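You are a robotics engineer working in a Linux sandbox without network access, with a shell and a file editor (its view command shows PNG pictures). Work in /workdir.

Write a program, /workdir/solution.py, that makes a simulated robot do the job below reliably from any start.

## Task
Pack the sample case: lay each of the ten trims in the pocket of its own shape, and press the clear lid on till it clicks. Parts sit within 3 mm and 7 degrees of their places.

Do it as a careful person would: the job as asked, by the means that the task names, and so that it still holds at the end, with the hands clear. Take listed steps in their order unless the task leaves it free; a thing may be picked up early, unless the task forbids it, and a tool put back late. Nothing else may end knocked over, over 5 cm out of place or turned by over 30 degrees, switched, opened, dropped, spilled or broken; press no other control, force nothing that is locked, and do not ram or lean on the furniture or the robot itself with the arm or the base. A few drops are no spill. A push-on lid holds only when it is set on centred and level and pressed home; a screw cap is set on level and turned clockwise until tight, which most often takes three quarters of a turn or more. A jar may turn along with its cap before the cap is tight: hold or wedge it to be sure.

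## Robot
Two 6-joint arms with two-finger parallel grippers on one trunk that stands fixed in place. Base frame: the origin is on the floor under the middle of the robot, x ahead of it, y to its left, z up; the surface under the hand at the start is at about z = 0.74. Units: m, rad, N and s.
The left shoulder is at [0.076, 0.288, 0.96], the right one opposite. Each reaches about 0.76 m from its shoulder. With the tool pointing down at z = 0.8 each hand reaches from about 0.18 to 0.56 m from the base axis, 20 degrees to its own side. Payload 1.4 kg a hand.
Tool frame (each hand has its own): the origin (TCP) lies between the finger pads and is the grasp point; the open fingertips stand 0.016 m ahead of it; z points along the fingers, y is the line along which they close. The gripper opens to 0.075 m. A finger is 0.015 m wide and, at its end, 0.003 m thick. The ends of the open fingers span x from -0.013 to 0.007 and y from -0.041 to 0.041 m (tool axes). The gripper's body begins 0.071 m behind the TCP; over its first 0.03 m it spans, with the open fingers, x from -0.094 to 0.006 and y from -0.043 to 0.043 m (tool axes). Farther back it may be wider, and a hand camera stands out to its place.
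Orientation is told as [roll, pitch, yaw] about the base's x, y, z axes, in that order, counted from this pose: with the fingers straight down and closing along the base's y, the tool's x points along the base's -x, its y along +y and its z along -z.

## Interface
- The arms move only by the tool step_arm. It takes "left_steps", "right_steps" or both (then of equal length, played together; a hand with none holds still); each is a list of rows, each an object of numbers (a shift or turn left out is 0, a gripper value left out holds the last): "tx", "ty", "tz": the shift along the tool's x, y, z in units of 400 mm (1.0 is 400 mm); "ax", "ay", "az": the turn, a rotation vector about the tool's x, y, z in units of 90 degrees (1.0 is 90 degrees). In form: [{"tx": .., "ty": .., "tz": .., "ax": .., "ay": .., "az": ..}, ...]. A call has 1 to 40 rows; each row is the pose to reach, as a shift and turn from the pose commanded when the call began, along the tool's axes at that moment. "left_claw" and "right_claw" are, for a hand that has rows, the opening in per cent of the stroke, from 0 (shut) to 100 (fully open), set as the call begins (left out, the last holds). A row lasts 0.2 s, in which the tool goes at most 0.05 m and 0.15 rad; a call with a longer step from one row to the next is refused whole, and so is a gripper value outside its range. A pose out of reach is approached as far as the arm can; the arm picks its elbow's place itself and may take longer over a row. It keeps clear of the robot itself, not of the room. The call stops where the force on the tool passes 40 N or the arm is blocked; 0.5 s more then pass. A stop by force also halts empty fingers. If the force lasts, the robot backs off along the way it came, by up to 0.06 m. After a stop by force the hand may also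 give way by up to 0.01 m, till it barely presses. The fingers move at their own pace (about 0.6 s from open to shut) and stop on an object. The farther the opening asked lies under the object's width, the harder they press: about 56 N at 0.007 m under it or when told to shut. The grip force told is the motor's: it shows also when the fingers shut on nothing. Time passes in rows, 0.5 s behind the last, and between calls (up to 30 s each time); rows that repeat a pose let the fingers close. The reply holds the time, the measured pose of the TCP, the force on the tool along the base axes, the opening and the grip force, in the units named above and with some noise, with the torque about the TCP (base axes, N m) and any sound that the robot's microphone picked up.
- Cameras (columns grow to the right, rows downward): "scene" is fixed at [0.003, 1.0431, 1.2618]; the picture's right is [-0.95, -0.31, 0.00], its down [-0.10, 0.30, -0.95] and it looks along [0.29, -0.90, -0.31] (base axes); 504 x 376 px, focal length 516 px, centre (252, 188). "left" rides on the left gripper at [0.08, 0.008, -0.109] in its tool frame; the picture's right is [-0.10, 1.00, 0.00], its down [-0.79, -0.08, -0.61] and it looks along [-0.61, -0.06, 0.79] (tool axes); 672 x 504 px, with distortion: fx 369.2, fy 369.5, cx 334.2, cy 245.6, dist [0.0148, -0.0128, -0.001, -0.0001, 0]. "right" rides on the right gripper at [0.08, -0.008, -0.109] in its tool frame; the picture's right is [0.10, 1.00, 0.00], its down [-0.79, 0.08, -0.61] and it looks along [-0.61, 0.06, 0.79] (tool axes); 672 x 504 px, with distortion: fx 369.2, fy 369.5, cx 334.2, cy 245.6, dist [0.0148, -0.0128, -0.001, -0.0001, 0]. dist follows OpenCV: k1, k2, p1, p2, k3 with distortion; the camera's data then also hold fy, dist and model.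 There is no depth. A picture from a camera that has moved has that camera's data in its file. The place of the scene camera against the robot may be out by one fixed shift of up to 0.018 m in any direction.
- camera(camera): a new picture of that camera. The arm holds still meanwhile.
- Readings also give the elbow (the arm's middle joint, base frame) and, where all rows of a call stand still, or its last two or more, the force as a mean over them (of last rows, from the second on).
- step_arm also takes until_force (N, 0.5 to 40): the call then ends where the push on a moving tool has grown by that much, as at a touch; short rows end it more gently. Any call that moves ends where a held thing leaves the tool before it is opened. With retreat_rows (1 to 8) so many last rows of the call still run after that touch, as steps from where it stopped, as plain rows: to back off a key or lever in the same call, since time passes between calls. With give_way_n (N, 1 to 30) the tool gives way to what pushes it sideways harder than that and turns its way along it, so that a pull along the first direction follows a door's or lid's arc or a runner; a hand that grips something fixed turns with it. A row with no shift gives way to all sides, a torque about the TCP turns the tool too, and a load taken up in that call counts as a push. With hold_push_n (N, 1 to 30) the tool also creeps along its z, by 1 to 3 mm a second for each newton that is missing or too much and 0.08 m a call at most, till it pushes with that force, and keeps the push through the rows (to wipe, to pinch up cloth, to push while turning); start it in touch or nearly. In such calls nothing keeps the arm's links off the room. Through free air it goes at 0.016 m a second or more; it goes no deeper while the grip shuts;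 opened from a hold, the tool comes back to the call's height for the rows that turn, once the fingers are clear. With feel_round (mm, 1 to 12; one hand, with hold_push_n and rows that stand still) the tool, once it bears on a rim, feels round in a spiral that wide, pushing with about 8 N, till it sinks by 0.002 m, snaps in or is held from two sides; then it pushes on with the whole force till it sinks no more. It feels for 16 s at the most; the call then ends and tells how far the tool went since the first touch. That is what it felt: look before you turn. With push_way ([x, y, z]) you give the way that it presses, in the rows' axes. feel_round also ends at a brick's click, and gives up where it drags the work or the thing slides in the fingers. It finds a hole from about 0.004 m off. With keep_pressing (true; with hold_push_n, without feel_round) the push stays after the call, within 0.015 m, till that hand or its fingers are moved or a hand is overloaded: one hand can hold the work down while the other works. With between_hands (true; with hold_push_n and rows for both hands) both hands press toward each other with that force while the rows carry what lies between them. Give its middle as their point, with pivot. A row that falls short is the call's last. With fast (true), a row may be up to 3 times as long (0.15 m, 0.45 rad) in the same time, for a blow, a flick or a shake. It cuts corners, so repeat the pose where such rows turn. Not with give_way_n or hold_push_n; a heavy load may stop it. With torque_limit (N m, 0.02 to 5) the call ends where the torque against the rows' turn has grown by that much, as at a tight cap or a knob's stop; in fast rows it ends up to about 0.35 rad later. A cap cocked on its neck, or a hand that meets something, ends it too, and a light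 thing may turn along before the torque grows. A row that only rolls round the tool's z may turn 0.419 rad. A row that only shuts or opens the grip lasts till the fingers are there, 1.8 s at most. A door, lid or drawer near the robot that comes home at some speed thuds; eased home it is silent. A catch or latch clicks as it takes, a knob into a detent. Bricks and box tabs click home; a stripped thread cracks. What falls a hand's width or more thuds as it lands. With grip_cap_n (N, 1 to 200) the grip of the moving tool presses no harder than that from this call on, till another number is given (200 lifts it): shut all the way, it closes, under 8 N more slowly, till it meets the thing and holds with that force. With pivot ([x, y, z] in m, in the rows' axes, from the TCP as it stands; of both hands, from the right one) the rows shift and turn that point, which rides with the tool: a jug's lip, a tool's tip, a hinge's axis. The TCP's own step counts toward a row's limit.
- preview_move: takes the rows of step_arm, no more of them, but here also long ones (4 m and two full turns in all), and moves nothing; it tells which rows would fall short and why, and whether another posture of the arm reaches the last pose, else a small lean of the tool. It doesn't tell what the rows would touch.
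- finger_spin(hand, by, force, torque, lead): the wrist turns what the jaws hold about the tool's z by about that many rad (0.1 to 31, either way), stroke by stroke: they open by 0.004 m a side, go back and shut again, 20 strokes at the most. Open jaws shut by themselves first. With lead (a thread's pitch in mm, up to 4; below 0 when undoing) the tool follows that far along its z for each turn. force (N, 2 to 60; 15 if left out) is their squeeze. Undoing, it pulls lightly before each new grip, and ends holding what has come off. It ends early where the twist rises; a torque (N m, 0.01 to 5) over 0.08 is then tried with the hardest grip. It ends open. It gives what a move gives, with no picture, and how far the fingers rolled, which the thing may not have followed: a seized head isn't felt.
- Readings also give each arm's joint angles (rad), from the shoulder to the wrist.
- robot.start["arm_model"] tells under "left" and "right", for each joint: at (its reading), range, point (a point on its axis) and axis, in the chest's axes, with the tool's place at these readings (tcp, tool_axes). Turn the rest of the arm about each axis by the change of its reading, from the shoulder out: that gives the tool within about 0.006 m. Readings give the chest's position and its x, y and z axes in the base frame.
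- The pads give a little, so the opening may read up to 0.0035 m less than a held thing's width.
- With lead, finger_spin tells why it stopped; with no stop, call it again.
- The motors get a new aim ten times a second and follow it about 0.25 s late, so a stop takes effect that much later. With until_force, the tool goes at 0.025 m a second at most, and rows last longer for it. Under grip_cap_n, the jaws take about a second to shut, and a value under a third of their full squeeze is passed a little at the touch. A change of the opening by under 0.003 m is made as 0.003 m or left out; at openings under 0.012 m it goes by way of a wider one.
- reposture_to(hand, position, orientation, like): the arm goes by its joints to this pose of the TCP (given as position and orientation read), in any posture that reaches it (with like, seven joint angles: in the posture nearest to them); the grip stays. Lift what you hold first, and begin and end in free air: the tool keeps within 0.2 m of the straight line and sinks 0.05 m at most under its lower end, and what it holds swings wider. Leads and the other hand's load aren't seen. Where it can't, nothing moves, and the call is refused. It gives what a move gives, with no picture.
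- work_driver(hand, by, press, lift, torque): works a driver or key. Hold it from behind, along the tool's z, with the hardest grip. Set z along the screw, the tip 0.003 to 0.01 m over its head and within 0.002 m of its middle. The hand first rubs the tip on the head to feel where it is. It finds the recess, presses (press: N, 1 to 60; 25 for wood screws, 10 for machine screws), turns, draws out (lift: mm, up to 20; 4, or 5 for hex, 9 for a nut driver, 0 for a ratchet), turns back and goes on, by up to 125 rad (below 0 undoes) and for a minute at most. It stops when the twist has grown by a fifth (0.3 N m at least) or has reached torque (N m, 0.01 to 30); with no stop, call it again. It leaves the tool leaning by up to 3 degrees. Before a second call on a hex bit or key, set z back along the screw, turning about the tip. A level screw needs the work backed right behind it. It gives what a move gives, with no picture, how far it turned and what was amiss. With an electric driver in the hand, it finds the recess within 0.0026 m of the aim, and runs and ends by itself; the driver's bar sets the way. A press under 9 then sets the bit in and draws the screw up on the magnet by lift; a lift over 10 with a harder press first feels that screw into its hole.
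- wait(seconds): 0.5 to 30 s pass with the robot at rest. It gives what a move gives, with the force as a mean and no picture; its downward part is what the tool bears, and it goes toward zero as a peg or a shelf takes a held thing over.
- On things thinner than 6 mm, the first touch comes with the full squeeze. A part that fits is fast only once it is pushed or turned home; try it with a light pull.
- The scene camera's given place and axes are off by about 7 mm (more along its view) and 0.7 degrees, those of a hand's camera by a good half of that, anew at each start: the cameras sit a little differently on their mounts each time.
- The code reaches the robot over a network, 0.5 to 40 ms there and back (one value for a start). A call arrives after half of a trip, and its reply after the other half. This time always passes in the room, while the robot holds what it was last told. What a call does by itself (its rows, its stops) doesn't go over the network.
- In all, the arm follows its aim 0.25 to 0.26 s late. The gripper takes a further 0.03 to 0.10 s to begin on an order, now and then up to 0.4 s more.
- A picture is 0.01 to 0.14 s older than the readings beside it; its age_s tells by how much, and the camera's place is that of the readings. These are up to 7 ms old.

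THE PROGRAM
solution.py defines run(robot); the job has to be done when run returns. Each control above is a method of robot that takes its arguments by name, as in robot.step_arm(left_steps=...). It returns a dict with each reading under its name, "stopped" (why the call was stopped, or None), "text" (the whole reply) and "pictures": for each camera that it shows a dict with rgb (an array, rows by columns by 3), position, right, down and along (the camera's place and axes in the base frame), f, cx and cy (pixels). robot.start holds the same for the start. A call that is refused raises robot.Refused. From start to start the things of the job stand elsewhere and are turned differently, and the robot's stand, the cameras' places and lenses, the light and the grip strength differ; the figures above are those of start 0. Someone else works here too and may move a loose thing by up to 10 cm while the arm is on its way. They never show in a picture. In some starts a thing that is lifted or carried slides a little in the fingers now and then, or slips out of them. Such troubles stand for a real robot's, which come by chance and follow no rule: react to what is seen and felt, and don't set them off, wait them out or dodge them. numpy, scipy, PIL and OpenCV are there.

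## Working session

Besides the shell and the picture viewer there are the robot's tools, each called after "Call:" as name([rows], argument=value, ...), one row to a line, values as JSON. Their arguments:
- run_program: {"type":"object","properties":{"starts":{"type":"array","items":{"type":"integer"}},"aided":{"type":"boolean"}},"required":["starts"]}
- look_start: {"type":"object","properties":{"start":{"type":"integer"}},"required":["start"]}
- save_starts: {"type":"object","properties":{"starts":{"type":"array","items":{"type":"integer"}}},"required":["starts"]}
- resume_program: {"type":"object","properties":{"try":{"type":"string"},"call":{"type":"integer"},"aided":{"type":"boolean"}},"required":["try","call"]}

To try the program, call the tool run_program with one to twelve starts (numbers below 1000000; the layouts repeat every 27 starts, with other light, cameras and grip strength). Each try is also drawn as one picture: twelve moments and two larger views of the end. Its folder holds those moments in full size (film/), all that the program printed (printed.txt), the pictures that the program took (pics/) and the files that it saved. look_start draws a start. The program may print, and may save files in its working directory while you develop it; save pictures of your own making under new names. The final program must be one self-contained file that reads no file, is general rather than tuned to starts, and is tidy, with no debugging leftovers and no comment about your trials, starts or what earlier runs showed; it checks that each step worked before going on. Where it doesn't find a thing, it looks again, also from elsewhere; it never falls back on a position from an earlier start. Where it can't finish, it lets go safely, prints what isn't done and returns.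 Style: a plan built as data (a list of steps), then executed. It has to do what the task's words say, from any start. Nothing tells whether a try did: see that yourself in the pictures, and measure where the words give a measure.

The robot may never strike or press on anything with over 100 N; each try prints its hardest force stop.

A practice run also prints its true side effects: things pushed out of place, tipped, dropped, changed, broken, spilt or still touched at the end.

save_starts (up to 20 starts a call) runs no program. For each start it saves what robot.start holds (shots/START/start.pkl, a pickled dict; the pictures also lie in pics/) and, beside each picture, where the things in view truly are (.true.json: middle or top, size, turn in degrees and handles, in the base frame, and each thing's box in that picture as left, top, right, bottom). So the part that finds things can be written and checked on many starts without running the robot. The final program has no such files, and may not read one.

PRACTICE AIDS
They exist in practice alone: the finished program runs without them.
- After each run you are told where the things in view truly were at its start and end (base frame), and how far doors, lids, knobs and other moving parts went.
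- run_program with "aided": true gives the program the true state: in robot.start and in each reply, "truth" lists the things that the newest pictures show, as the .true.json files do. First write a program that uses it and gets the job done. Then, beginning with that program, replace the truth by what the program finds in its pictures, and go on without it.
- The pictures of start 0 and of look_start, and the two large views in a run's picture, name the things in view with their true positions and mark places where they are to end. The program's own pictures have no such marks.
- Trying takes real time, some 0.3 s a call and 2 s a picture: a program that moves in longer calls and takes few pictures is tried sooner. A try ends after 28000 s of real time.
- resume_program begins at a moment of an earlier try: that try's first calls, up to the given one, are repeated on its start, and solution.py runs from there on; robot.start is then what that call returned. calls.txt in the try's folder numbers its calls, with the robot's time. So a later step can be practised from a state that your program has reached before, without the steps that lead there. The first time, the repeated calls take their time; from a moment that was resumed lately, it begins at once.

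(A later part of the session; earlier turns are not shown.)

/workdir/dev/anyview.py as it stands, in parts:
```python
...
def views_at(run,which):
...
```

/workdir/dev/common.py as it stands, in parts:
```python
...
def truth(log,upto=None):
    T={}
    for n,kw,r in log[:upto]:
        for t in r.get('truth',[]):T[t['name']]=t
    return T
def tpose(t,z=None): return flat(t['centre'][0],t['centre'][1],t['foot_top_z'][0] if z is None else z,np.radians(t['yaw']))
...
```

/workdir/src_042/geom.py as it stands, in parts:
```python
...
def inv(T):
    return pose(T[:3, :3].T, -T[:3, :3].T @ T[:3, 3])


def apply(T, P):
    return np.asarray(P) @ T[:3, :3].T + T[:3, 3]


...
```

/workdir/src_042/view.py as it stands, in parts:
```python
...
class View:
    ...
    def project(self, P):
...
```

```bash
cd /workdir && cat src/models.py dev/anyview.py dev/dropped.py dev/final.py
```

```text
# -------------------------------------------------------------------- models

TABLE = 0.74
INSERT_TOP, POCKET_DEPTH, PRINT_DEPTH, POCKET_GAP = 0.021, 0.005, 0.0045, 1.7
INSERT, CASE_BASE = slot(0, 0, 249.7, 123.7, 0.5), slot(0, 0, 270, 144, 2)
PRINT_TINT = (-0.67, 0.005, 0.005)
FULL_OPEN, TIP_AHEAD = 0.075, 0.0155

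# Cross-sections of a finger in mm: z, least x, greatest x, thickness.
FINGER = np.array([(15.5, -5, 6, 2.6), (1.4, -17.3, 6.1, 5.2), (-13, -31, 6.3, 7.9), (-62, -75, 6.5, 28.3)])
# The line that bounds a finger as its camera sees it: x, thickness, z.
FINGER_LINE = np.array([(6.44, 27.61, -60.43), (6.26, 7.89, -13.02), (6.01, 2.59, 15.84), (5.31, 0, 15.33),
                        (-5.09, 0, 15.23), (-17.3, 0, 1.44), (-31.06, 0.94, -13.51), (-55.7, 2.58, -41.33)])


def grid(centre, half, cell):
    """Points of a level grid round a centre, indexed [row, column] = [y, x]."""
    xs, ys = (np.arange(-round(h / cell), round(h / cell) + 1) * cell for h in np.broadcast_to(half, 2))
    return np.stack(np.broadcast_arrays(xs, ys[:, None], 0.0), -1) + centre


def box(low, high):
    return np.array(list(itertools.product(*zip(low, high)))) / 1000


def finger_section(row, width, sign):
    z, x0, x1, thick = row
    return box((x0, 0, z), (x1, thick, z))[::2] * (1, sign, 1) + (0, sign * width / 2, 0)


def finger_edges(width):
    points, way = spaced(FINGER_LINE, 1.0, closed=False)
    edges = np.c_[points / 1000 + (0, width / 2, 0), way]
    return np.r_[edges, edges * (1, -1, 1, -1, 1, -1)]


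def hide_hand(view, eye, width):
    """Marks the pixels that the hand covers; `eye` is the camera in the tool's frame."""
    for sign in (-1, 1):
        for a, b in zip(FINGER, FINGER[1:]):
            corners = np.r_[finger_section(a, width, sign), finger_section(b, width, sign)]
            view.fill_hull(view.clear, apply(inv(eye), corners), 0, 2)
    view.fill_hull(view.clear, apply(inv(eye), box((-94, -95, -100), (8, 95, -61))), 0, 2)


def hide_plinth(view):
    """Marks the pixels that look past the table onto the robot's stand."""
    edge = np.insert(PLINTH + 0.003, 1, 0) - view.camera[:3, 3]
    normal = np.cross(edge, (0, 1, 0)) @ view.camera[:3, :3]
    v, u = np.indices(view.clear.shape, sparse=True)
    x, y = (u - view.centre[0]) / view.focal[0], (v - view.centre[1]) / view.focal[1]
    view.clear[x * normal[0] + y * normal[1] + normal[2] < 0] = 0


class Stencil:
    """A flat shape as a raster, for asking which points lie in it."""
    PER_MM = 5

    def __init__(self, outlines, holes=()):
        self.half = np.abs(np.vstack(outlines)).max(0) + 10
        self.image = np.zeros(np.ceil(2 * self.half[::-1] * self.PER_MM).astype(int), np.uint8)
        for polygons, value in ((outlines, 1), (holes, 0)):
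            for polygon in polygons:
                cv2.fillPoly(self.image, [np.round((polygon + self.half) * self.PER_MM * 16).astype(np.int32)],
                             value, shift=4)
        self.inward = (cv2.distanceTransform(self.image, cv2.DIST_L2, 5)
                       - cv2.distanceTransform(1 - self.image, cv2.DIST_L2, 5)) / self.PER_MM

    def depth(self, P):
        """How far, in mm, points given in m lie inside the shape."""
        uv = np.clip((P[..., :2] * 1000 + self.half) * self.PER_MM, 0, np.array(self.image.shape[::-1]) - 1)
        return sample(self.inward, uv, cv2.INTER_NEAREST)


def grown(outline, gap):
    points = (outline[:, None] + arc(0, 0, gap, 0, 345, 24)).reshape(-1, 2)
    return cv2.convexHull(points.astype(np.float32))[:, 0].astype(float)


def toward(eye, P, z):
    """Where the lines from the points to the eye cross the height z."""
    return P + (eye - P) * ((z - P[:, 2]) / (eye[2] - P[:, 2]))[:, None]


class CaseModel:
    """The case, with its origin in the middle of the insert's top."""

    def __init__(self):
        rims = [grown(shape.outline, POCKET_GAP) + shape.pocket for shape in TRIM_SHAPES]
        holes = [hole + shape.pocket for shape in TRIM_SHAPES for hole in shape.holes]
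        self.blocks = [(CASE_BASE, -INSERT_TOP, -0.010), (INSERT, -0.010, 0.0)]
        self.pockets = Stencil(rims)
        self.bright = Stencil([INSERT], rims)
        self.spots = Stencil(holes)
        self.top = np.vstack([level_edges(INSERT, 0, 2.0, flip=True)] + [level_edges(rim, 0, 1.5) for rim in rims])
        self.prints = np.vstack([level_edges(hole, -PRINT_DEPTH, 1.5, flip=True) for hole in holes])

    def edges(self, seen):
        open_to_view = self.pockets.depth(toward(inv(seen)[:3, 3], self.prints[:, :3], 0)) > 1.2
        return np.r_[self.top, self.prints[open_to_view]]

    def brightness(self, P):
        return (self.bright.depth(P) > 0) | (self.spots.depth(P) > 0)


CASE = CaseModel()


def box_surface(low, high, step):
    axes = [np.linspace(a, b, 2 + int((b - a) / step)) for a, b in zip(low, high)]
    points = np.array(list(itertools.product(*axes)))
    return points[np.any((points == low) | (points == high), 1)] / 1000


def finger_surface():
    levels = (15.5, 12, 8, 4, 0, -5, -11, -18, -26, -36, -48, -62)
    sections = [[np.interp(-z, -FINGER[:, 0], column) for column in FINGER.T] for z in levels]
    return np.array([(x, y, z) for z, x0, x1, thick in sections for y in (0, thick)
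                     for x in np.linspace(x0, x1, 2 + int((x1 - x0) / (4 + 0.1 * (16 - z))))]) / 1000


FINGER_SURFACE = finger_surface()
TIPS = box((-5, -2.6, 15.5), (6, 2.6, 15.5))
HAND_SURFACE = np.vstack([box_surface((-94, -52, -100), (7, 52, -71), 18),       # body
                          box_surface((-80, -35, -200), (-8, 35, -100), 30),     # wrist
                          box_surface((0, -20, -130), (72, 20, -108), 20),       # bracket
                          box_surface((77, -20, -130), (99, 20, -108), 12)])     # camera


def hand_surface(width):
    finger = FINGER_SURFACE + (0, width / 2, 0)
    return np.r_[finger, finger * (1, -1, 1), HAND_SURFACE]


@dataclass
class Grip:
    middle: np.ndarray      # of the closing line, level with the fingertips, in the part's frame
    turn: float
    width: float
    cost: float
    firm: bool              # whether it keeps the part square in the fingers
    skew: float             # by how much the part will turn as the fingers shut

    @property
    def opening(self):
        return min(FULL_OPEN, self.width + (0.016 if self.firm else 0.022))

    @property
    def release(self):
        return min(FULL_OPEN, self.width + 0.007)


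class Part:
    """A trim or the lid, with its origin in its underside. Blocks are (outline, foot, top), the gripped one last."""

    def __init__(self, shape, blocks, depth, tips):
        self.shape, self.name, self.blocks = shape, shape.name, blocks
        self.height = shape.height / 1000
        self.stencil = Stencil([shape.outline], shape.holes)
        points = grid((0, 0, self.height), np.abs(shape.outline).max(0) / 1000, 0.001).reshape(-1, 3)
        self.face = points[self.stencil.depth(points) > 0.9]
        rim = spaced(grown(blocks[0][0], 0.05), 4.0)[0] / 1000
        self.rim = np.c_[rim, np.zeros(len(rim))]
        self.centre = self.rim.mean(0)
        self.body = np.vstack([self.rim * scale for scale in (1, 0.85, 0.7, 0.5, 0.3, 0.1)])
        self.radius = np.linalg.norm(rim, axis=1).max()
        self.seats = [flat(*np.divide(shape.pocket, 1000), -depth, math.radians(turn)) for turn in shape.turns]
        self.grips = [self.grip(turn, point, tips, 0.15 * rank, True) for rank, (turn, point) in enumerate(shape.grips)]

    def grip(self, degrees, point, tips, cost, firm, skew=0):
        turn = math.radians(degrees + skew)
        line = (spaced(self.shape.outline, 0.5)[0] - point) @ rz(turn)[:2, :2]
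        reach = line[np.abs(line[:, 1]) < 6, 0] / 1000
        middle = np.r_[np.divide(point, 1000), tips] + rz(turn)[:, 0] * (reach.max() + reach.min()) / 2
        return Grip(middle, turn, np.ptp(reach), cost, firm, math.radians(skew))


def block_corners(block):
    outline, foot, top = block
    return np.vstack([np.c_[outline / 1000, np.full(len(outline), z)] for z in (foot, top)])


class Trim(Part):
    ROUNDING, CLEAR = 0.001, 0.015

    def __init__(self, shape):
        super().__init__(shape, [(grown(shape.outline, 0.05), 0.0, shape.height / 1000)], POCKET_DEPTH,
                         max(0.0053, shape.height / 1000 - 0.0065))
        self.walls = np.vstack([level_edges(shape.outline, 0, 1.0)]
                               + [level_edges(hole, 0, 1.0, flip=True) for hole in shape.holes])
        self.grips += [self.grip(turn, point, POCKET_DEPTH + 0.002, 1.0, True)
                       for turn, point in shape.grips[::len(shape.grips) // 4 or 1] if shape.height < 13]
        for turn in np.arange(0, 180, 7.5):
            aslant, point = min((abs((turn - firm + 90) % 180 - 90), point) for firm, point in shape.grips)
            if aslant > 4:
                self.grips.append(self.grip(turn, point, 0.004, min(1 + (aslant / 8) ** 2, 7.0), False))
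        self.squat = np.ptp(self.rim[:, :2], axis=0).min() > 1.6 * self.height      # so a drag does not topple it

    def edges(self, seen, feet=True):
        """The top edges of the walls, and the feet of those that face the camera and are not hidden."""
        eye, r, foot, way = inv(seen)[:3, 3], self.ROUNDING, self.walls[:, :3], self.walls[:, 3:]
        out = np.cross(way, UP)
        sight = eye - foot - UP * self.height / 2
        angle = np.arctan2((sight * out).sum(1), sight[:, 2])[:, None]
        facing = angle[:, 0] > 0
        rim = foot + out * r * (np.cos(angle) - 1) + UP * (np.where(angle > 0, r, self.height - r) - r * np.sin(angle))
        crest = foot - 0.15 * r * out + UP * (self.height - 0.3 * r)
        hidden = np.max([self.stencil.depth(toward(eye, foot, self.height * part)) + 1.5 * part
                         for part in (0.25, 0.5, 0.75, 1.0)], 0) >= 0
        return np.r_[np.c_[rim, way][~facing | (~hidden & feet)], np.c_[crest, way][angle[:, 0] > 0.2]]


class Lid(Part):
    """The clear lid, known by the outlines of its top plate and of its dark, rounded handle."""
    PLATE, TOP, ROUNDING, CLEAR = slot(0, 0, 258, 132, 0.5), 0.024, 0.003, 0.026
    HALF = PLATE.max(0) / 1000

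    def __init__(self, shape):
        super().__init__(shape, [(self.PLATE, 0.0, self.TOP), (shape.outline, self.TOP, shape.height / 1000)],
                         0.009, 0.030)
        self.plate = level_edges(self.PLATE, self.TOP - 0.0005, 3.0)
        self.core = box((-32, -5, 27), (32, 5, 45))
        self.grips += [self.grip(90, (x, 0), 0.038, 1.0 + (skew / 20) ** 2, False, skew)
                       for skew in (0, -15, 15, -30, 30, -42, 42) for x in (-24, 24)]
        self.grips += [self.grip(0, (0, side * y), 0.038, 1.5 + y / 2, False)
                       for y in (2, 6, 9, 10.5, 12) for side in (-1, 1)]

    def edges(self, seen, feet=True):
        """The plate's edges and the handle's outline; the clear walls show no feet."""
        eye = inv(seen)[:3, 3]
        rays = apply(seen, self.core)
        spots = (rays[:, :2] / np.maximum(rays[:, 2:], 0.01)).astype(np.float32)
        order = cv2.convexHull(spots, clockwise=True, returnPoints=False)[:, 0]
        sights = eye - self.plate[:, :3]
        parts = [self.plate[sights[:, 2] > 0.2 * np.linalg.norm(sights, axis=1)]]
        for a, b in zip(self.core[order], np.roll(self.core[order], -1, 0)):
            points, along = spaced([a, b], 0.0015, closed=False)
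            out = np.cross(a - eye, b - a)
            parts.append(np.c_[points + self.ROUNDING * out / np.linalg.norm(out), along])
        return np.vstack(parts)


TRIMS = [Trim(shape) for shape in TRIM_SHAPES]
LID = Lid(HANDLE_SHAPE)
# views of any pictures of a run (numbered as p in dbg.txt), with the truth at that time
from common import *
src=''.join(open(f'/workdir/src/{m}.py').read() for m in 'geom shapes view models find arm calib bench plan motion job'.split())
exec(compile(src,'sol','exec'))
VERB=[False]
def dbg(*a):
    if VERB[0]: print(*a)
def keep(*a,**k):pass
def views_at(run,which):
    log,notes=pickle.load(open(f'/workdir/runs/{run}/log.pkl','rb'))
    files=[f for f in sorted(glob.glob(f'/workdir/runs/{run}/pics/*.png'),key=lambda f:int(os.path.basename(f).split('_')[0])) if not os.path.basename(f).startswith('000_')]
    N=[n for n in notes if n[0]=='bench'][-1];A=N[3]['arms'];out={};T={};k=0
    files=files[len(files)-sum(n=='camera' for n,_,_ in log):]
    mounts={s:inv(read_pose(log[0][2],s))@camera_pose(log[0][2]['pictures'][s]) for s in SIDE};last=log[0][2]
    for i,(n,kw,r) in enumerate(log):
        if 'left_joint angles' in r: last=r
        for t in r.get('truth',[]):T[t['name']]=t
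        if n=='camera':
            k+=1
            if which is None or k in which:
                s=kw['camera'];p=dict(r['pictures'][s]);p['rgb']=cv2.imread(files[k-1])[...,::-1].copy();q=joints_from_reading(s,last[s+'_joint angles'])
                v=View(p);v.posture=Posture(s,q,q*0,camera_pose(p)@inv(mounts[s]));v.width=last[s+'_width']
                a=Arm.__new__(Arm);a.errors,a.eye,a.white=A[s];a.place_view(v);v.truth=dict(T);v.call=i;v.k=k;v.eye=a.eye
                yield v
def true_case(v,like=None):
    C=tpose(v.truth['sample case'],.761)
    return C
from anyview import *
for run in sys.argv[1:]:
    log,notes=pickle.load(open(f'runs/{run}/log.pkl','rb'));lines=open(f'runs/{run}/dbg.txt').read().split('\n')
    for i,l in enumerate(lines):
        if ' DROP ' in l:
            c=int(l.split()[1][1:]);name=[p.name for p in TRIMS if p.name in l][0];t=None
            for k in range(c+2,len(log)):
                t=[t for t in log[k][2].get('truth',[]) if t['name']==name]
                if t: break
            t=t[0] if t else None;nxt=[m for m in lines[i:] if ('MOVE '+name in m or 'FAILED' in m and 'not found' in m and name in m or 'seated '+name in m and 'True' in m)][:1]
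            C=tpose(truth(log,k)['sample case'])
            if t and (t.get('tilt',0)>8 or 'FAILED' in nxt[0]): print(run[4:],l.split()[2],name,apply(inv(C),t['centre']),{k:v for k,v in t.items() if k in('tilt','foot_top_z','size')},nxt[0][:75])
            if not t: print(run,name,'unseen')
# builds the final solution.py: src without dbg()/keep() lines and without the recorder
import re, ast
text = ''.join(open(f'/workdir/src/{n}.py').read() for n in 'geom shapes view models find arm calib bench plan motion job'.split())
lines = [l for l in text.split('\n') if not re.match(r'\s*(if .*: )?(dbg|keep)\(', l)]
text = '\n'.join(lines)
ast.parse(text)
assert 'dbg' not in text and 'keep(' not in text
open('/workdir/solution.py', 'w').write(text)
print('final', len(lines), 'lines; longest', max(map(len, lines)))
```

```bash
cd /workdir && PYTHONPATH=$PYTHONPATH:dev python dev/final.py && python dev/lint.py; head -40 solution.py
```

```text
final 2286 lines; longest 120
unused local edges feet 648
unused local carve layer 1157
import collections
import contextlib
import copy
import functools
import itertools
import math
from dataclasses import dataclass, replace

import cv2
import numpy as np
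from scipy.spatial.transform import Rotation

# ---------------------------------------------------------------- geometry

DOWN = np.diag([-1.0, 1.0, -1.0])
UP = np.array([0.0, 0.0, 1.0])


def rot(v):
    return cv2.Rodrigues(np.asarray(v, float).reshape(3, 1))[0]


def rotvec(R):
    return Rotation.from_matrix(R).as_rotvec()


def rx(a):
    c, s = math.cos(a), math.sin(a)
    return np.array([[1, 0, 0], [0, c, -s], [0, s, c]])


def ry(a):
    c, s = math.cos(a), math.sin(a)
    return np.array([[c, 0, s], [0, 1, 0], [-s, 0, c]])


def rz(a):
    c, s = math.cos(a), math.sin(a)
    return np.array([[c, -s, 0], [s, c, 0], [0, 0, 1]])
```

Call:
run_program(starts=[324,326,329,331,335,339,343,346])

```text
start 324: the program ran to its end; ended at 820 s after 592 calls; force stops 0; side effects: none; picture: runs/043_start324/film.png
truly, at the start (base frame, m): sample case middle [0.33, -0.01, 0.75], turned -90.0 degrees; strap buckle middle [0.515, 0.177, 0.746], turned 119.0 degrees; round ring middle [0.385, -0.207, 0.745], turned 162.0 degrees; wedge cord lock middle [0.29, -0.184, 0.746], turned 99.0 degrees; strap slider middle [0.602, 0.2, 0.745], turned -86.0 degrees; triangle ring middle [0.314, -0.24, 0.745], turned -133.0 degrees; oval cord lock middle [0.587, 0.124, 0.746], turned 111.0 degrees; strap hook middle [0.495, -0.252, 0.745], turned 153.0 degrees; half-round ring middle [0.634, -0.012, 0.745], turned -41.0 degrees; ladder lock middle [0.616, -0.229, 0.745], turned -61.0 degrees; bell cord end middle [0.219, 0.065, 0.747], turned -86.0 degrees; sample case lid middle [0.484, -0.016, 0.764], turned -90.0 degrees; toggle spring middle [0.28, 0.436, 0.753], turned -90.0 degrees; green toggle button middle [0.276, 0.349, 0.759],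 turned -90.0 degrees; toggle spring middle [0.28, 0.472, 0.753], turned -90.0 degrees; yellow toggle button middle [0.324, 0.349, 0.759], turned -90.0 degrees
truly, at the end (base frame, m): sample case middle [0.33, -0.009, 0.75], turned -90.0 degrees; strap buckle middle [0.36, 0.091, 0.762], turned -89.0 degrees; round ring middle [0.36, 0.04, 0.761], turned -162.0 degrees; wedge cord lock middle [0.361, -0.011, 0.762], turned -91.0 degrees; strap slider middle [0.361, -0.06, 0.761], turned -90.0 degrees; triangle ring middle [0.363, -0.11, 0.761], turned -90.0 degrees; oval cord lock middle [0.3, 0.091, 0.762], turned -90.0 degrees; strap hook middle [0.298, 0.041, 0.761], turned -90.0 degrees; half-round ring middle [0.298, -0.01, 0.761], turned -91.0 degrees; ladder lock middle [0.301, -0.06, 0.761], turned -90.0 degrees; bell cord end middle [0.298, -0.109, 0.763], turned -90.0 degrees; sample case lid middle [0.33, -0.009, 0.776], turned -90.0 degrees; rotor middle [0.258, -0.501, 0.747], turned -70.0 degrees; small thumb nut middle [0.258, -0.565, 0.747], turned -90.0 degrees; floor disc middle [0.252, -0.423, 0.745], turned -90.0 degrees; separator base middle [0.395, -0.555, 0.779], turned -90.0 degrees
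press the lid on: stopped in row 5 (right hand): the held thing left the tool; the commanded pose is now the measured one
the case is packed and closed

start 326: the program ran to its end; ended at 847 s after 602 calls; force stops 0; side effects: none; picture: runs/043_start326/film.png
truly, at the start (base frame, m): sample case middle [0.38, 0.14, 0.75], turned -90.0 degrees; strap buckle middle [0.256, 0.159, 0.746], turned -26.0 degrees; round ring middle [0.38, -0.052, 0.745], turned -114.0 degrees; wedge cord lock middle [0.316, -0.08, 0.746], turned -179.0 degrees; strap slider middle [0.508, 0.375, 0.745], turned -8.0 degrees; triangle ring middle [0.256, 0.003, 0.745], turned -60.0 degrees; oval cord lock middle [0.384, 0.352, 0.746], turned 124.0 degrees; strap hook middle [0.664, -0.07, 0.745], turned -113.0 degrees; half-round ring middle [0.452, 0.452, 0.745], turned 115.0 degrees; ladder lock middle [0.601, -0.026, 0.745], turned -172.0 degrees; bell cord end middle [0.624, 0.345, 0.747], turned 107.0 degrees; sample case lid middle [0.557, 0.178, 0.764], turned -84.0 degrees; drum hood middle [0.335, -0.187, 0.75], turned -90.0 degrees; baffle ring middle [0.43, -0.21, 0.749], turned -90.0 degrees; red toggle button middle [0.326, 0.451, 0.759], turned -90.0 degrees; floor disc middle [0.302, -0.273, 0.745], turned -90.0 degrees
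truly, at the end (base frame, m): sample case middle [0.381, 0.14, 0.75], turned -90.0 degrees; strap buckle middle [0.41, 0.24, 0.762], turned -90.0 degrees; round ring middle [0.411, 0.191, 0.761], turned -55.0 degrees; wedge cord lock middle [0.411, 0.141, 0.762], turned -90.0 degrees; strap slider middle [0.411, 0.09, 0.761], turned 90.0 degrees; triangle ring middle [0.412, 0.04, 0.761], turned -90.0 degrees; oval cord lock middle [0.349, 0.24, 0.762], turned 90.0 degrees; strap hook middle [0.349, 0.19, 0.761], turned -89.0 degrees; half-round ring middle [0.348, 0.141, 0.761], turned -90.0 degrees; ladder lock middle [0.35, 0.09, 0.761], turned -90.0 degrees; bell cord end middle [0.348, 0.04, 0.763], turned -90.0 degrees; sample case lid middle [0.381, 0.14, 0.776], turned 90.0 degrees; green toggle button middle [0.326, 0.499, 0.759], turned -90.0 degrees; red toggle button middle [0.326, 0.451, 0.759], turned -90.0 degrees; yellow toggle button middle [0.374, 0.499, 0.759], turned -90.0 degrees; blue toggle button middle [0.374, 0.451, 0.759], turned -90.0 degrees
lay the half-round ring in its pocket: stopped in row 4 (left hand): the held thing left the tool; the commanded pose is now the measured one
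lay the ladder lock in its pocket: stopped in row 8 (right hand): the held thing left the tool; the commanded pose is now the measured one
lay the strap hook in its pocket: stopped in row 13 (left hand): the held thing left the tool; the commanded pose is now the measured one
the case is packed and closed

start 329: the program ran to its end; ended at 812 s after 571 calls; force stops 0; side effects: none; picture: runs/043_start329/film.png
truly, at the start (base frame, m): sample case middle [0.302, 0.05, 0.75], turned -90.0 degrees; strap buckle middle [0.347, 0.263, 0.746], turned 177.0 degrees; round ring middle [0.197, -0.194, 0.745], turned -162.0 degrees; wedge cord lock middle [0.257, -0.143, 0.746], turned 31.0 degrees; strap slider middle [0.504, 0.271, 0.745], turned -33.0 degrees; triangle ring middle [0.396, -0.165, 0.745], turned 15.0 degrees; oval cord lock middle [0.423, 0.293, 0.746], turned 107.0 degrees; strap hook middle [0.62, -0.241, 0.745], turned -139.0 degrees; half-round ring middle [0.411, 0.192, 0.745], turned 93.0 degrees; ladder lock middle [0.543, -0.106, 0.745], turned -129.0 degrees; bell cord end middle [0.64, 0.27, 0.747], turned 144.0 degrees; sample case lid middle [0.595, 0.043, 0.764], turned -160.0 degrees; blue toggle button middle [0.324, 0.351, 0.759], turned -90.0 degrees; red toggle button middle [0.276, 0.351, 0.759], turned -90.0 degrees; drum hood middle [0.285, -0.287, 0.75], turned -90.0 degrees; button holder middle [0.3, 0.375, 0.745], turned -90.0 degrees
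truly, at the end (base frame, m): sample case middle [0.302, 0.05, 0.75], turned -90.0 degrees; strap buckle middle [0.333, 0.151, 0.762], turned -90.0 degrees; round ring middle [0.334, 0.1, 0.761], turned 1.0 degrees; wedge cord lock middle [0.334, 0.051, 0.762], turned -90.0 degrees; strap slider middle [0.333, 0.0, 0.761], turned -90.0 degrees; triangle ring middle [0.334, -0.05, 0.761], turned -90.0 degrees; strap hook middle [0.271, 0.1, 0.761], turned -91.0 degrees; half-round ring middle [0.272, 0.052, 0.761], turned -90.0 degrees; ladder lock middle [0.272, 0.0, 0.761], turned -90.0 degrees; bell cord end middle [0.272, -0.049, 0.763], turned -89.0 degrees; sample case lid middle [0.302, 0.05, 0.776], turned 90.0 degrees; green toggle button middle [0.276, 0.399, 0.759], turned -90.0 degrees; spring holder middle [0.28, 0.54, 0.744], turned -90.0 degrees; yellow toggle button middle [0.324, 0.399, 0.759], turned -90.0 degrees; separator base middle [0.395, -0.505, 0.779], turned -90.0 degrees; red toggle button middle [0.276, 0.351, 0.759], turned -90.0 degrees
the case is packed and closed

start 331: the program ran to its end; ended at 972 s after 667 calls; force stops 0; side effects: none; picture: runs/043_start331/film.png
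truly, at the start (base frame, m): sample case middle [0.406, -0.023, 0.75], turned -84.0 degrees; strap buckle middle [0.575, 0.179, 0.746], turned 69.0 degrees; round ring middle [0.7, -0.26, 0.745], turned -73.0 degrees; wedge cord lock middle [0.54, -0.247, 0.746], turned 63.0 degrees; strap slider middle [0.659, -0.192, 0.745], turned 86.0 degrees; triangle ring middle [0.359, -0.202, 0.745], turned -79.0 degrees; oval cord lock middle [0.591, 0.267, 0.746], turned 93.0 degrees; strap hook middle [0.551, -0.095, 0.745], turned 80.0 degrees; half-round ring middle [0.557, 0.043, 0.745], turned 2.0 degrees; ladder lock middle [0.437, -0.216, 0.745], turned -11.0 degrees; bell cord end middle [0.407, 0.217, 0.747], turned -33.0 degrees; sample case lid middle [0.749, 0.087, 0.764], turned -96.0 degrees; drum hood middle [0.385, -0.337, 0.75], turned -90.0 degrees; baffle ring middle [0.48, -0.36, 0.749], turned -90.0 degrees; floor disc middle [0.352, -0.423, 0.745], turned -90.0 degrees; red toggle button middle [0.376, 0.301, 0.759], turned -90.0 degrees
truly, at the end (base frame, m): sample case middle [0.406, -0.023, 0.75], turned -84.0 degrees; strap buckle middle [0.425, 0.08, 0.762], turned -84.0 degrees; round ring middle [0.431, 0.03, 0.761], turned 120.0 degrees; wedge cord lock middle [0.436, -0.02, 0.762], turned -84.0 degrees; strap slider middle [0.441, -0.068, 0.761], turned 96.0 degrees; triangle ring middle [0.449, -0.118, 0.761], turned -83.0 degrees; oval cord lock middle [0.364, 0.072, 0.762], turned 96.0 degrees; strap hook middle [0.369, 0.024, 0.761], turned -84.0 degrees; half-round ring middle [0.374, -0.026, 0.761], turned -84.0 degrees; ladder lock middle [0.38, -0.076, 0.761], turned -84.0 degrees; bell cord end middle [0.385, -0.127,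 0.763], turned -84.0 degrees; sample case lid middle [0.406, -0.023, 0.776], turned -83.0 degrees; rotor middle [0.358, -0.501, 0.747], turned -70.0 degrees; small thumb nut middle [0.358, -0.565, 0.747], turned -90.0 degrees; floor disc middle [0.352, -0.423, 0.745], turned -90.0 degrees; spring holder middle [0.38, 0.49, 0.744], turned -90.0 degrees
lay the oval cord lock in its pocket: the oval cord lock is not as it should be in the hand
the case is packed and closed

start 335: the program ran to its end; ended at 1285 s after 878 calls; force stops 0; side effects: none; picture: runs/043_start335/film.png
truly, at the start (base frame, m): sample case middle [0.419, -0.008, 0.75], turned -89.0 degrees; strap buckle middle [0.554, 0.209, 0.746], turned 141.0 degrees; round ring middle [0.547, -0.255, 0.745], turned -117.0 degrees; wedge cord lock middle [0.42, -0.185, 0.746], turned -156.0 degrees; strap slider middle [0.709, 0.067, 0.745], turned 95.0 degrees; triangle ring middle [0.358, -0.2, 0.745], turned -74.0 degrees; oval cord lock middle [0.512, 0.327, 0.746], turned 109.0 degrees; strap hook middle [0.61, -0.21, 0.745], turned 152.0 degrees; half-round ring middle [0.346, 0.21, 0.745], turned -86.0 degrees; ladder lock middle [0.732, -0.222, 0.745], turned -24.0 degrees; bell cord end middle [0.754, 0.084, 0.747], turned 64.0 degrees; sample case lid middle [0.588, -0.014, 0.764], turned -87.0 degrees; drum hood middle [0.385, -0.337, 0.75], turned -90.0 degrees; red toggle button middle [0.376, 0.301, 0.759], turned -90.0 degrees; blue toggle button middle [0.424, 0.301, 0.759], turned -90.0 degrees; baffle ring middle [0.48, -0.36, 0.749], turned -90.0 degrees
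truly, at the end (base frame, m): sample case middle [0.418, -0.008, 0.75], turned -89.0 degrees; strap buckle middle [0.446, 0.091, 0.762], turned -89.0 degrees; round ring middle [0.449, 0.042, 0.761], turned -64.0 degrees; wedge cord lock middle [0.449, -0.009, 0.762], turned -89.0 degrees; strap slider middle [0.45, -0.058, 0.761], turned 91.0 degrees; triangle ring middle [0.452, -0.107, 0.761], turned -89.0 degrees; oval cord lock middle [0.385, 0.091, 0.762], turned 91.0 degrees; strap hook middle [0.386, 0.042, 0.761], turned -89.0 degrees; half-round ring middle [0.386, -0.008, 0.761], turned -89.0 degrees; ladder lock middle [0.388, -0.06, 0.761], turned -89.0 degrees; bell cord end middle [0.389, -0.108, 0.763], turned -95.0 degrees; sample case lid middle [0.418, -0.008, 0.776], turned -89.0 degrees; rotor middle [0.358, -0.501, 0.747], turned -70.0 degrees; spring holder middle [0.38, 0.49, 0.744], turned -90.0 degrees; small thumb nut middle [0.358, -0.565, 0.747], turned -90.0 degrees; floor disc middle [0.352, -0.423, 0.745], turned -90.0 degrees
lay the strap slider in its pocket: the strap slider did not follow the fingertips
lay the strap slider in its pocket: the strap slider did not follow the fingertips
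lay the bell cord end in its pocket: the lid is not where it was
the case is packed and closed

start 339: the program ran to its end; ended at 1174 s after 824 calls; force stops 0; side effects: none; picture: runs/043_start339/film.png
truly, at the start (base frame, m): sample case middle [0.398, 0.124, 0.75], turned -95.0 degrees; strap buckle middle [0.401, 0.341, 0.746], turned 8.0 degrees; round ring middle [0.279, 0.256, 0.745], turned 9.0 degrees; wedge cord lock middle [0.548, -0.092, 0.746], turned -177.0 degrees; strap slider middle [0.593, 0.356, 0.745], turned 33.0 degrees; triangle ring middle [0.312, -0.061, 0.745], turned -132.0 degrees; oval cord lock middle [0.486, 0.316, 0.746], turned 60.0 degrees; strap hook middle [0.71, -0.048, 0.745], turned 163.0 degrees; half-round ring middle [0.479, 0.468, 0.745], turned 161.0 degrees; ladder lock middle [0.404, -0.061, 0.745], turned -79.0 degrees; bell cord end middle [0.716, 0.39, 0.747], turned -85.0 degrees; sample case lid middle [0.682, 0.13, 0.764], turned 14.0 degrees; drum hood middle [0.335, -0.187, 0.75], turned -90.0 degrees; red toggle button middle [0.326, 0.451, 0.759], turned -90.0 degrees; blue toggle button middle [0.374, 0.451, 0.759], turned -90.0 degrees; baffle ring middle [0.43, -0.21, 0.749], turned -90.0 degrees
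truly, at the end (base frame, m): sample case middle [0.398, 0.124, 0.75], turned -95.0 degrees; strap buckle middle [0.437, 0.221, 0.762], turned -95.0 degrees; round ring middle [0.432, 0.172, 0.761], turned 27.0 degrees; wedge cord lock middle [0.429, 0.121, 0.762], turned -95.0 degrees; strap slider middle [0.424, 0.072, 0.761], turned -94.0 degrees; triangle ring middle [0.421, 0.023, 0.761], turned -95.0 degrees; oval cord lock middle [0.375, 0.226, 0.762], turned 85.0 degrees; strap hook middle [0.37, 0.178, 0.761], turned -95.0 degrees; half-round ring middle [0.368, 0.127, 0.761], turned -96.0 degrees; ladder lock middle [0.363, 0.077, 0.761], turned -95.0 degrees; bell cord end middle [0.357, 0.028, 0.763], turned -95.0 degrees; sample case lid middle [0.398, 0.124, 0.776], turned -95.0 degrees; green toggle button middle [0.326, 0.499, 0.759], turned -90.0 degrees; red toggle button middle [0.326, 0.451, 0.759], turned -90.0 degrees; yellow toggle button middle [0.374, 0.499, 0.759], turned -90.0 degrees; blue toggle button middle [0.374, 0.451, 0.759], turned -90.0 degrees
lay the strap hook in its pocket: the strap hook was not gripped
the case is packed and closed

start 343: the program ran to its end; ended at 839 s after 598 calls; force stops 0; side effects: none; picture: runs/043_start343/film.png
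truly, at the start (base frame, m): sample case middle [0.33, 0.04, 0.75], turned -90.0 degrees; strap buckle middle [0.272, 0.226, 0.746], turned 112.0 degrees; round ring middle [0.416, -0.138, 0.745], turned 85.0 degrees; wedge cord lock middle [0.216, -0.053, 0.746], turned 91.0 degrees; strap slider middle [0.638, -0.002, 0.745], turned -161.0 degrees; triangle ring middle [0.285, -0.179, 0.745], turned 11.0 degrees; oval cord lock middle [0.448, 0.232, 0.746], turned 138.0 degrees; strap hook middle [0.587, -0.153, 0.745], turned -82.0 degrees; half-round ring middle [0.343, 0.267, 0.745], turned 61.0 degrees; ladder lock middle [0.531, -0.212, 0.745], turned -72.0 degrees; bell cord end middle [0.227, 0.292, 0.747], turned 174.0 degrees; sample case lid middle [0.522, 0.06, 0.764], turned -90.0 degrees; drum hood middle [0.285, -0.287, 0.75], turned -90.0 degrees; baffle ring middle [0.38, -0.31, 0.749], turned -90.0 degrees; separator drum middle [0.471, -0.308, 0.776], turned -140.0 degrees; floor disc middle [0.252, -0.373, 0.745], turned -90.0 degrees
truly, at the end (base frame, m): sample case middle [0.331, 0.04, 0.75], turned -90.0 degrees; strap buckle middle [0.361, 0.141, 0.762], turned -90.0 degrees; round ring middle [0.361, 0.09, 0.761], turned 122.0 degrees; wedge cord lock middle [0.363, 0.041, 0.762], turned -90.0 degrees; strap slider middle [0.361, -0.011, 0.761], turned -90.0 degrees; triangle ring middle [0.363, -0.059, 0.761], turned -90.0 degrees; oval cord lock middle [0.3, 0.141, 0.762], turned 89.0 degrees; strap hook middle [0.298, 0.091, 0.761], turned -91.0 degrees; half-round ring middle [0.298, 0.041, 0.761], turned -90.0 degrees; ladder lock middle [0.299, -0.009, 0.761], turned -91.0 degrees; bell cord end middle [0.3, -0.06, 0.763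], turned -90.0 degrees; sample case lid middle [0.331, 0.04, 0.776], turned 90.0 degrees; small thumb nut middle [0.258, -0.515, 0.747], turned -90.0 degrees; rotor middle [0.258, -0.451, 0.747], turned -70.0 degrees; separator base middle [0.395, -0.505, 0.779], turned -90.0 degrees; green toggle button middle [0.276, 0.399, 0.759], turned -90.0 degrees
lay the bell cord end in its pocket: the strap buckle is not where it was
the case is packed and closed

start 346: the program ran to its end; ended at 1047 s after 672 calls; force stops 0; side effects: none; picture: runs/043_start346/film.png
truly, at the start (base frame, m): sample case middle [0.36, -0.02, 0.75], turned -97.0 degrees; strap buckle middle [0.436, 0.168, 0.746], turned -53.0 degrees; round ring middle [0.717, -0.095, 0.745], turned 140.0 degrees; wedge cord lock middle [0.711, -0.176, 0.746], turned -121.0 degrees; strap slider middle [0.7, 0.082, 0.745], turned 75.0 degrees; triangle ring middle [0.377, -0.205, 0.745], turned 164.0 degrees; oval cord lock middle [0.515, 0.276, 0.746], turned 171.0 degrees; strap hook middle [0.311, -0.302, 0.745], turned -132.0 degrees; half-round ring middle [0.538, 0.135, 0.745], turned -27.0 degrees; ladder lock middle [0.665, -0.326, 0.745], turned 74.0 degrees; bell cord end middle [0.283, 0.161, 0.747], turned 126.0 degrees; sample case lid middle [0.536, -0.121, 0.764], turned -91.0 degrees; red toggle button middle [0.326, 0.251, 0.759], turned -90.0 degrees; blue toggle button middle [0.374, 0.251, 0.759], turned -90.0 degrees; button holder middle [0.35, 0.275, 0.745], turned -90.0 degrees; green toggle button middle [0.326, 0.299, 0.759], turned -90.0 degrees
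truly, at the end (base frame, m): sample case middle [0.358, -0.019, 0.75], turned -97.0 degrees; strap buckle middle [0.401, 0.075, 0.762], turned -97.0 degrees; round ring middle [0.394, 0.027, 0.761], turned -77.0 degrees; wedge cord lock middle [0.387, -0.024, 0.762], turned -97.0 degrees; strap slider middle [0.384, -0.073, 0.761], turned -96.0 degrees; triangle ring middle [0.378, -0.123, 0.761], turned -97.0 degrees; oval cord lock middle [0.338, 0.083, 0.762], turned -97.0 degrees; strap hook middle [0.334, 0.035, 0.761], turned -98.0 degrees; half-round ring middle [0.327, -0.014, 0.761], turned -97.0 degrees; ladder lock middle [0.321, -0.066, 0.761], turned -98.0 degrees; bell cord end middle [0.314, -0.116, 0.763], turned -98.0 degrees; sample case lid middle [0.358, -0.019, 0.776], turned 83.0 degrees; floor disc middle [0.302, -0.473, 0.745], turned -90.0 degrees; rotor middle [0.308, -0.551, 0.747], turned -70.0 degrees; drum hood middle [0.335, -0.387, 0.75], turned -90.0 degrees; small thumb nut middle [0.308, -0.615, 0.747], turned -90.0 degrees
the case is packed and closed
```

View /workdir/runs/043_start329/film.png

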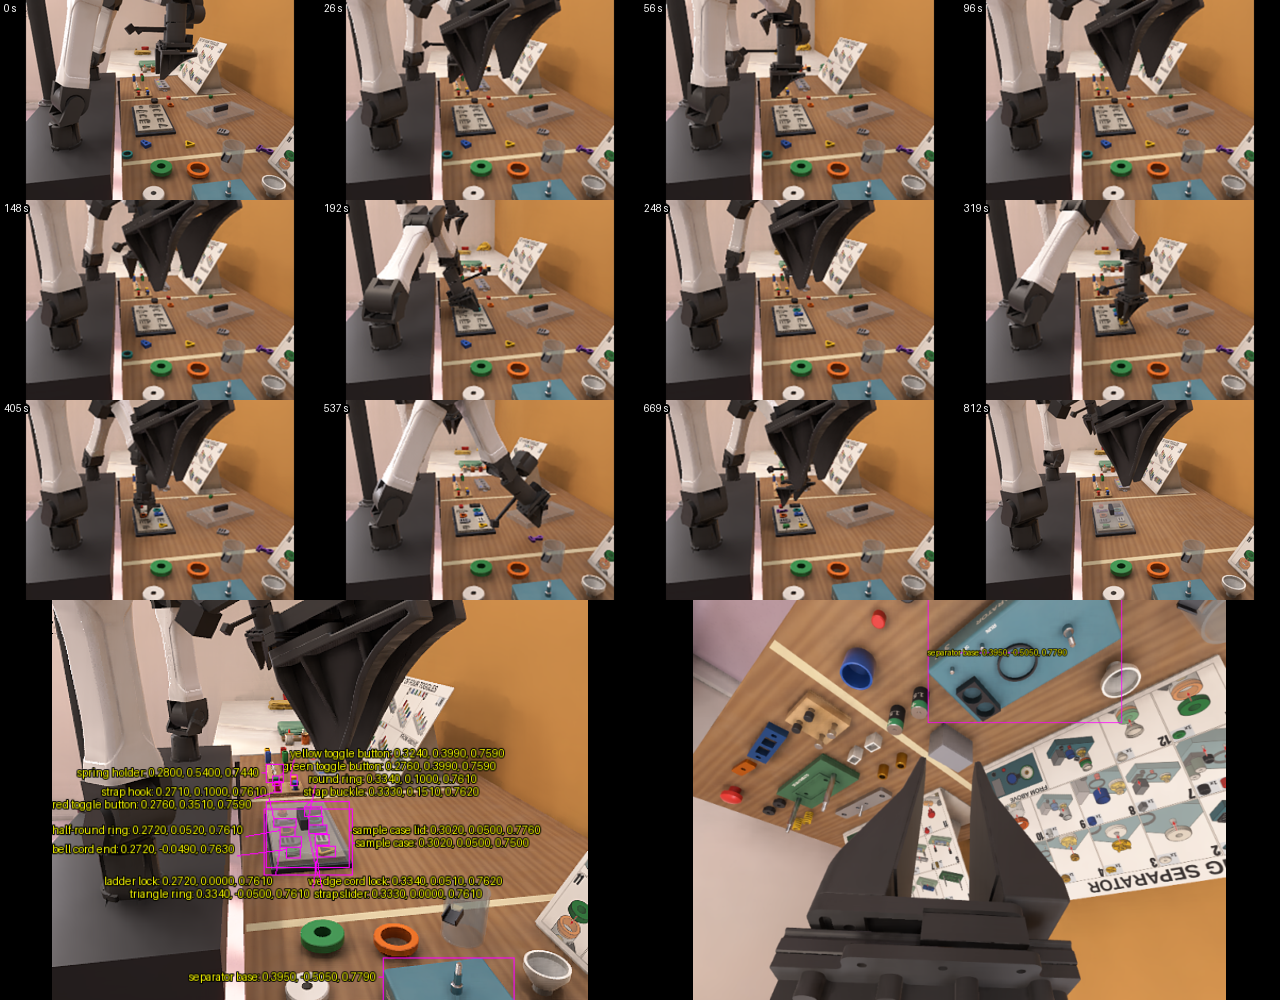

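```bash
cd /workdir && cp solution.py out/final_043.py; ls runs/043_start329 runs/043_start329/film; ls runs/043_start329/pics | tail -4
```

```text
runs/043_start329:
calls.txt
film
film.png
pics
printed.txt
solution.py

runs/043_start329/film:
00_0s.png
01_26s.png
02_56s.png
03_96s.png
04_148s.png
05_192s.png
06_248s.png
07_319s.png
08_405s.png
09_537s.png
10_669s.png
11_812s.png
599_left.json
599_left.png
614_left.json
614_left.png
```

```bash
cd /workdir && python - <<'E'
import cv2,glob,os,numpy as np
fs=sorted(glob.glob('runs/043_start329/pics/*.png'),key=lambda f:int(os.path.basename(f).split('_')[0]))
print([os.path.basename(f) for f in fs[-12:]])
im=[cv2.imread(f) for f in (fs[-8],fs[-7],fs[-4],fs[-1])]
cv2.imwrite('out/m.png',np.vstack([np.hstack(im[:2]),np.hstack(im[2:])]))
E
```

```text
['535_right.png', '538_right.png', '542_right.png', '545_right.png', '556_right.png', '566_right.png', '576_left.png', '579_left.png', '593_left.png', '596_left.png', '599_left.png', '614_left.png']
```

View /workdir/out/m.png

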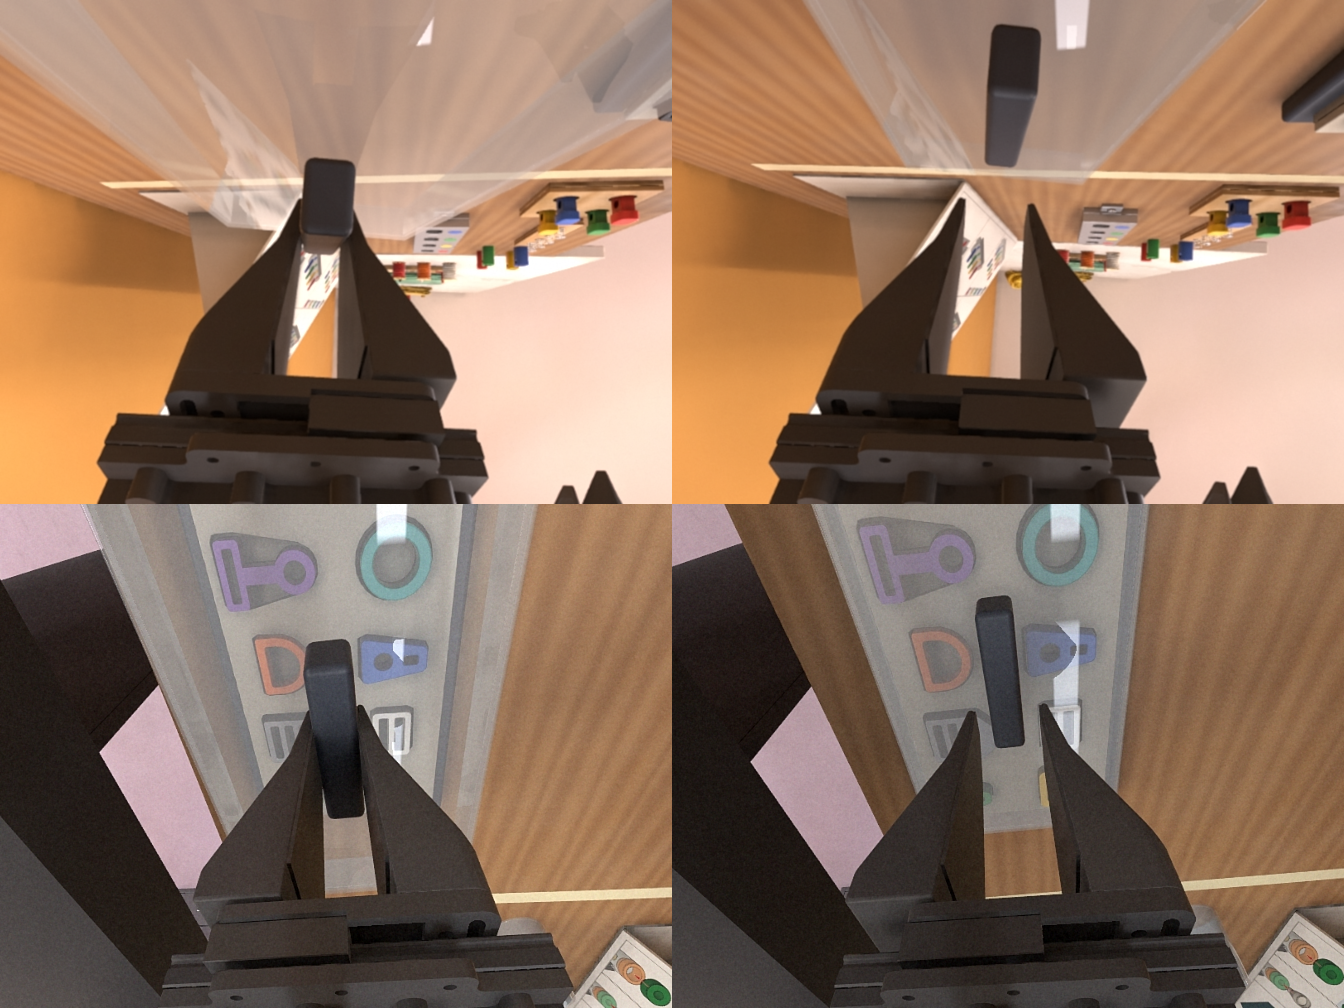

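```bash
cd /workdir && python - <<'E'
import cv2,glob,os,numpy as np
fs=sorted(glob.glob('runs/043_start329/pics/*.png'),key=lambda f:int(os.path.basename(f).split('_')[0]))
sel=fs[-16:-12]; print([os.path.basename(f) for f in sel])
im=[cv2.resize(cv2.imread(f),None,fx=.75,fy=.75,interpolation=cv2.INTER_AREA) for f in sel]
cv2.imwrite('out/m.png',np.vstack([np.hstack(im[:2]),np.hstack(im[2:])]))
E
```

```text
['518_left.png', '521_left.png', '529_right.png', '532_right.png']
```

View /workdir/out/m.png

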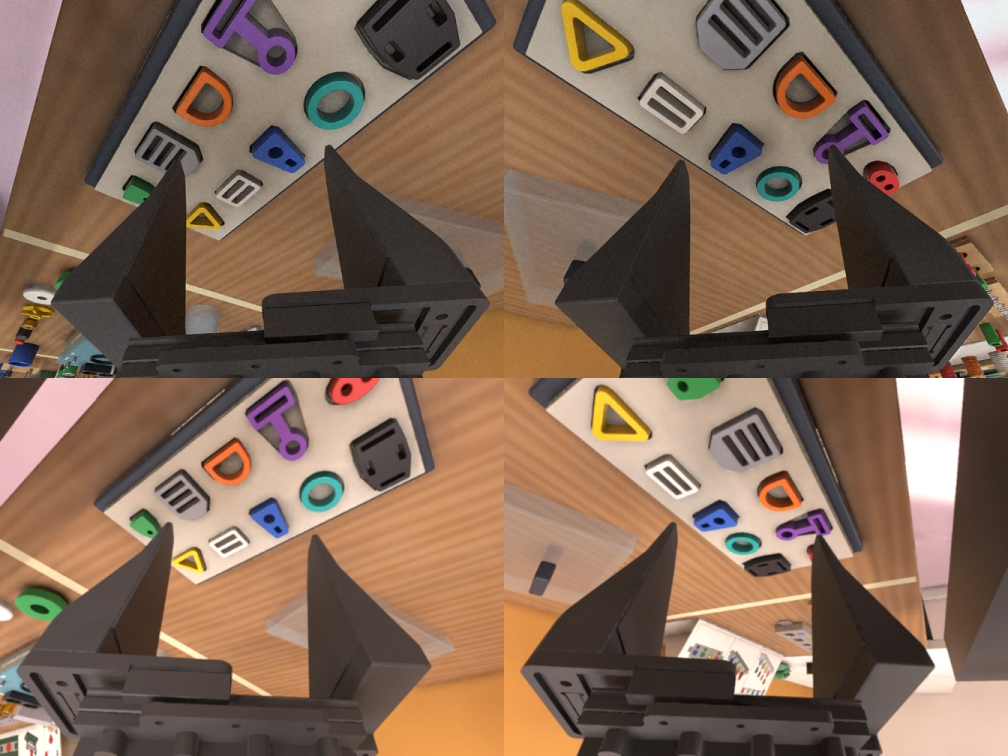

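```bash
cd /workdir && cat > dev/fails.py <<'E'
from anyview import *
CASES=[('042_start318','strap buckle',72),('042_start297','strap buckle',90),('042_start309','strap buckle',52),('042_start315','half-round ring',78),
('042_start299','strap slider',108),('042_start315','strap slider',151),('042_start297','strap slider',114)]
if __name__=='__main__':
    rows=[]
    for run,name,p in CASES:
        row=[]
        for v in views_at(run,set(range(p,p+6))):
            t=v.truth[name];c=np.array(t['centre']);uv=v.project(apply(inv(v.camera),c[None]))[0]
            im=cv2.copyMakeBorder(v.rgb.astype(np.uint8)[...,::-1].copy(),300,300,300,300,cv2.BORDER_CONSTANT)
            u,w=np.clip(uv+300,80,[672+520,504+520]).astype(int)
            row.append(cv2.resize(im[w-70:w+70,u-80:u+80],None,fx=1.3,fy=1.3))
        C=tpose(v.truth['sample case'],.761)
        print(run,name,np.round(apply(inv(C),c)*1e3),{k:t[k] for k in t if k in('tilt','turn','yaw','foot_top_z')})
        rows.append(np.hstack(row))
    cv2.imwrite('out/m.png',np.vstack(rows))
E
PYTHONPATH=$PYTHONPATH:dev python dev/fails.py
```

```text
042_start318 strap buckle [-100.   92.   -8.] {'yaw': -84.0, 'tilt': 16, 'foot_top_z': [0.74, 0.766]}
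042_start297 strap buckle [-154.   74.   -9.] {'yaw': -81.0, 'tilt': 20, 'foot_top_z': [0.739, 0.764]}
042_start309 strap buckle [-151.   19.   -8.] {'yaw': 76.0, 'tilt': 160, 'foot_top_z': [0.739, 0.766]}
042_start315 half-round ring [ -19. -102.   -7.] {'yaw': -86.0, 'tilt': 90, 'foot_top_z': [0.74, 0.768]}
042_start299 strap slider [31. 19.  5.] {'yaw': 90.0, 'tilt': 0, 'foot_top_z': [0.761, 0.771]}
042_start315 strap slider [68. 38.  5.] {'yaw': 90.0, 'tilt': 0, 'foot_top_z': [0.761, 0.771]}
042_start297 strap slider [-7. 83. -9.] {'yaw': -90.0, 'tilt': 90, 'foot_top_z': [0.74, 0.764]}
```

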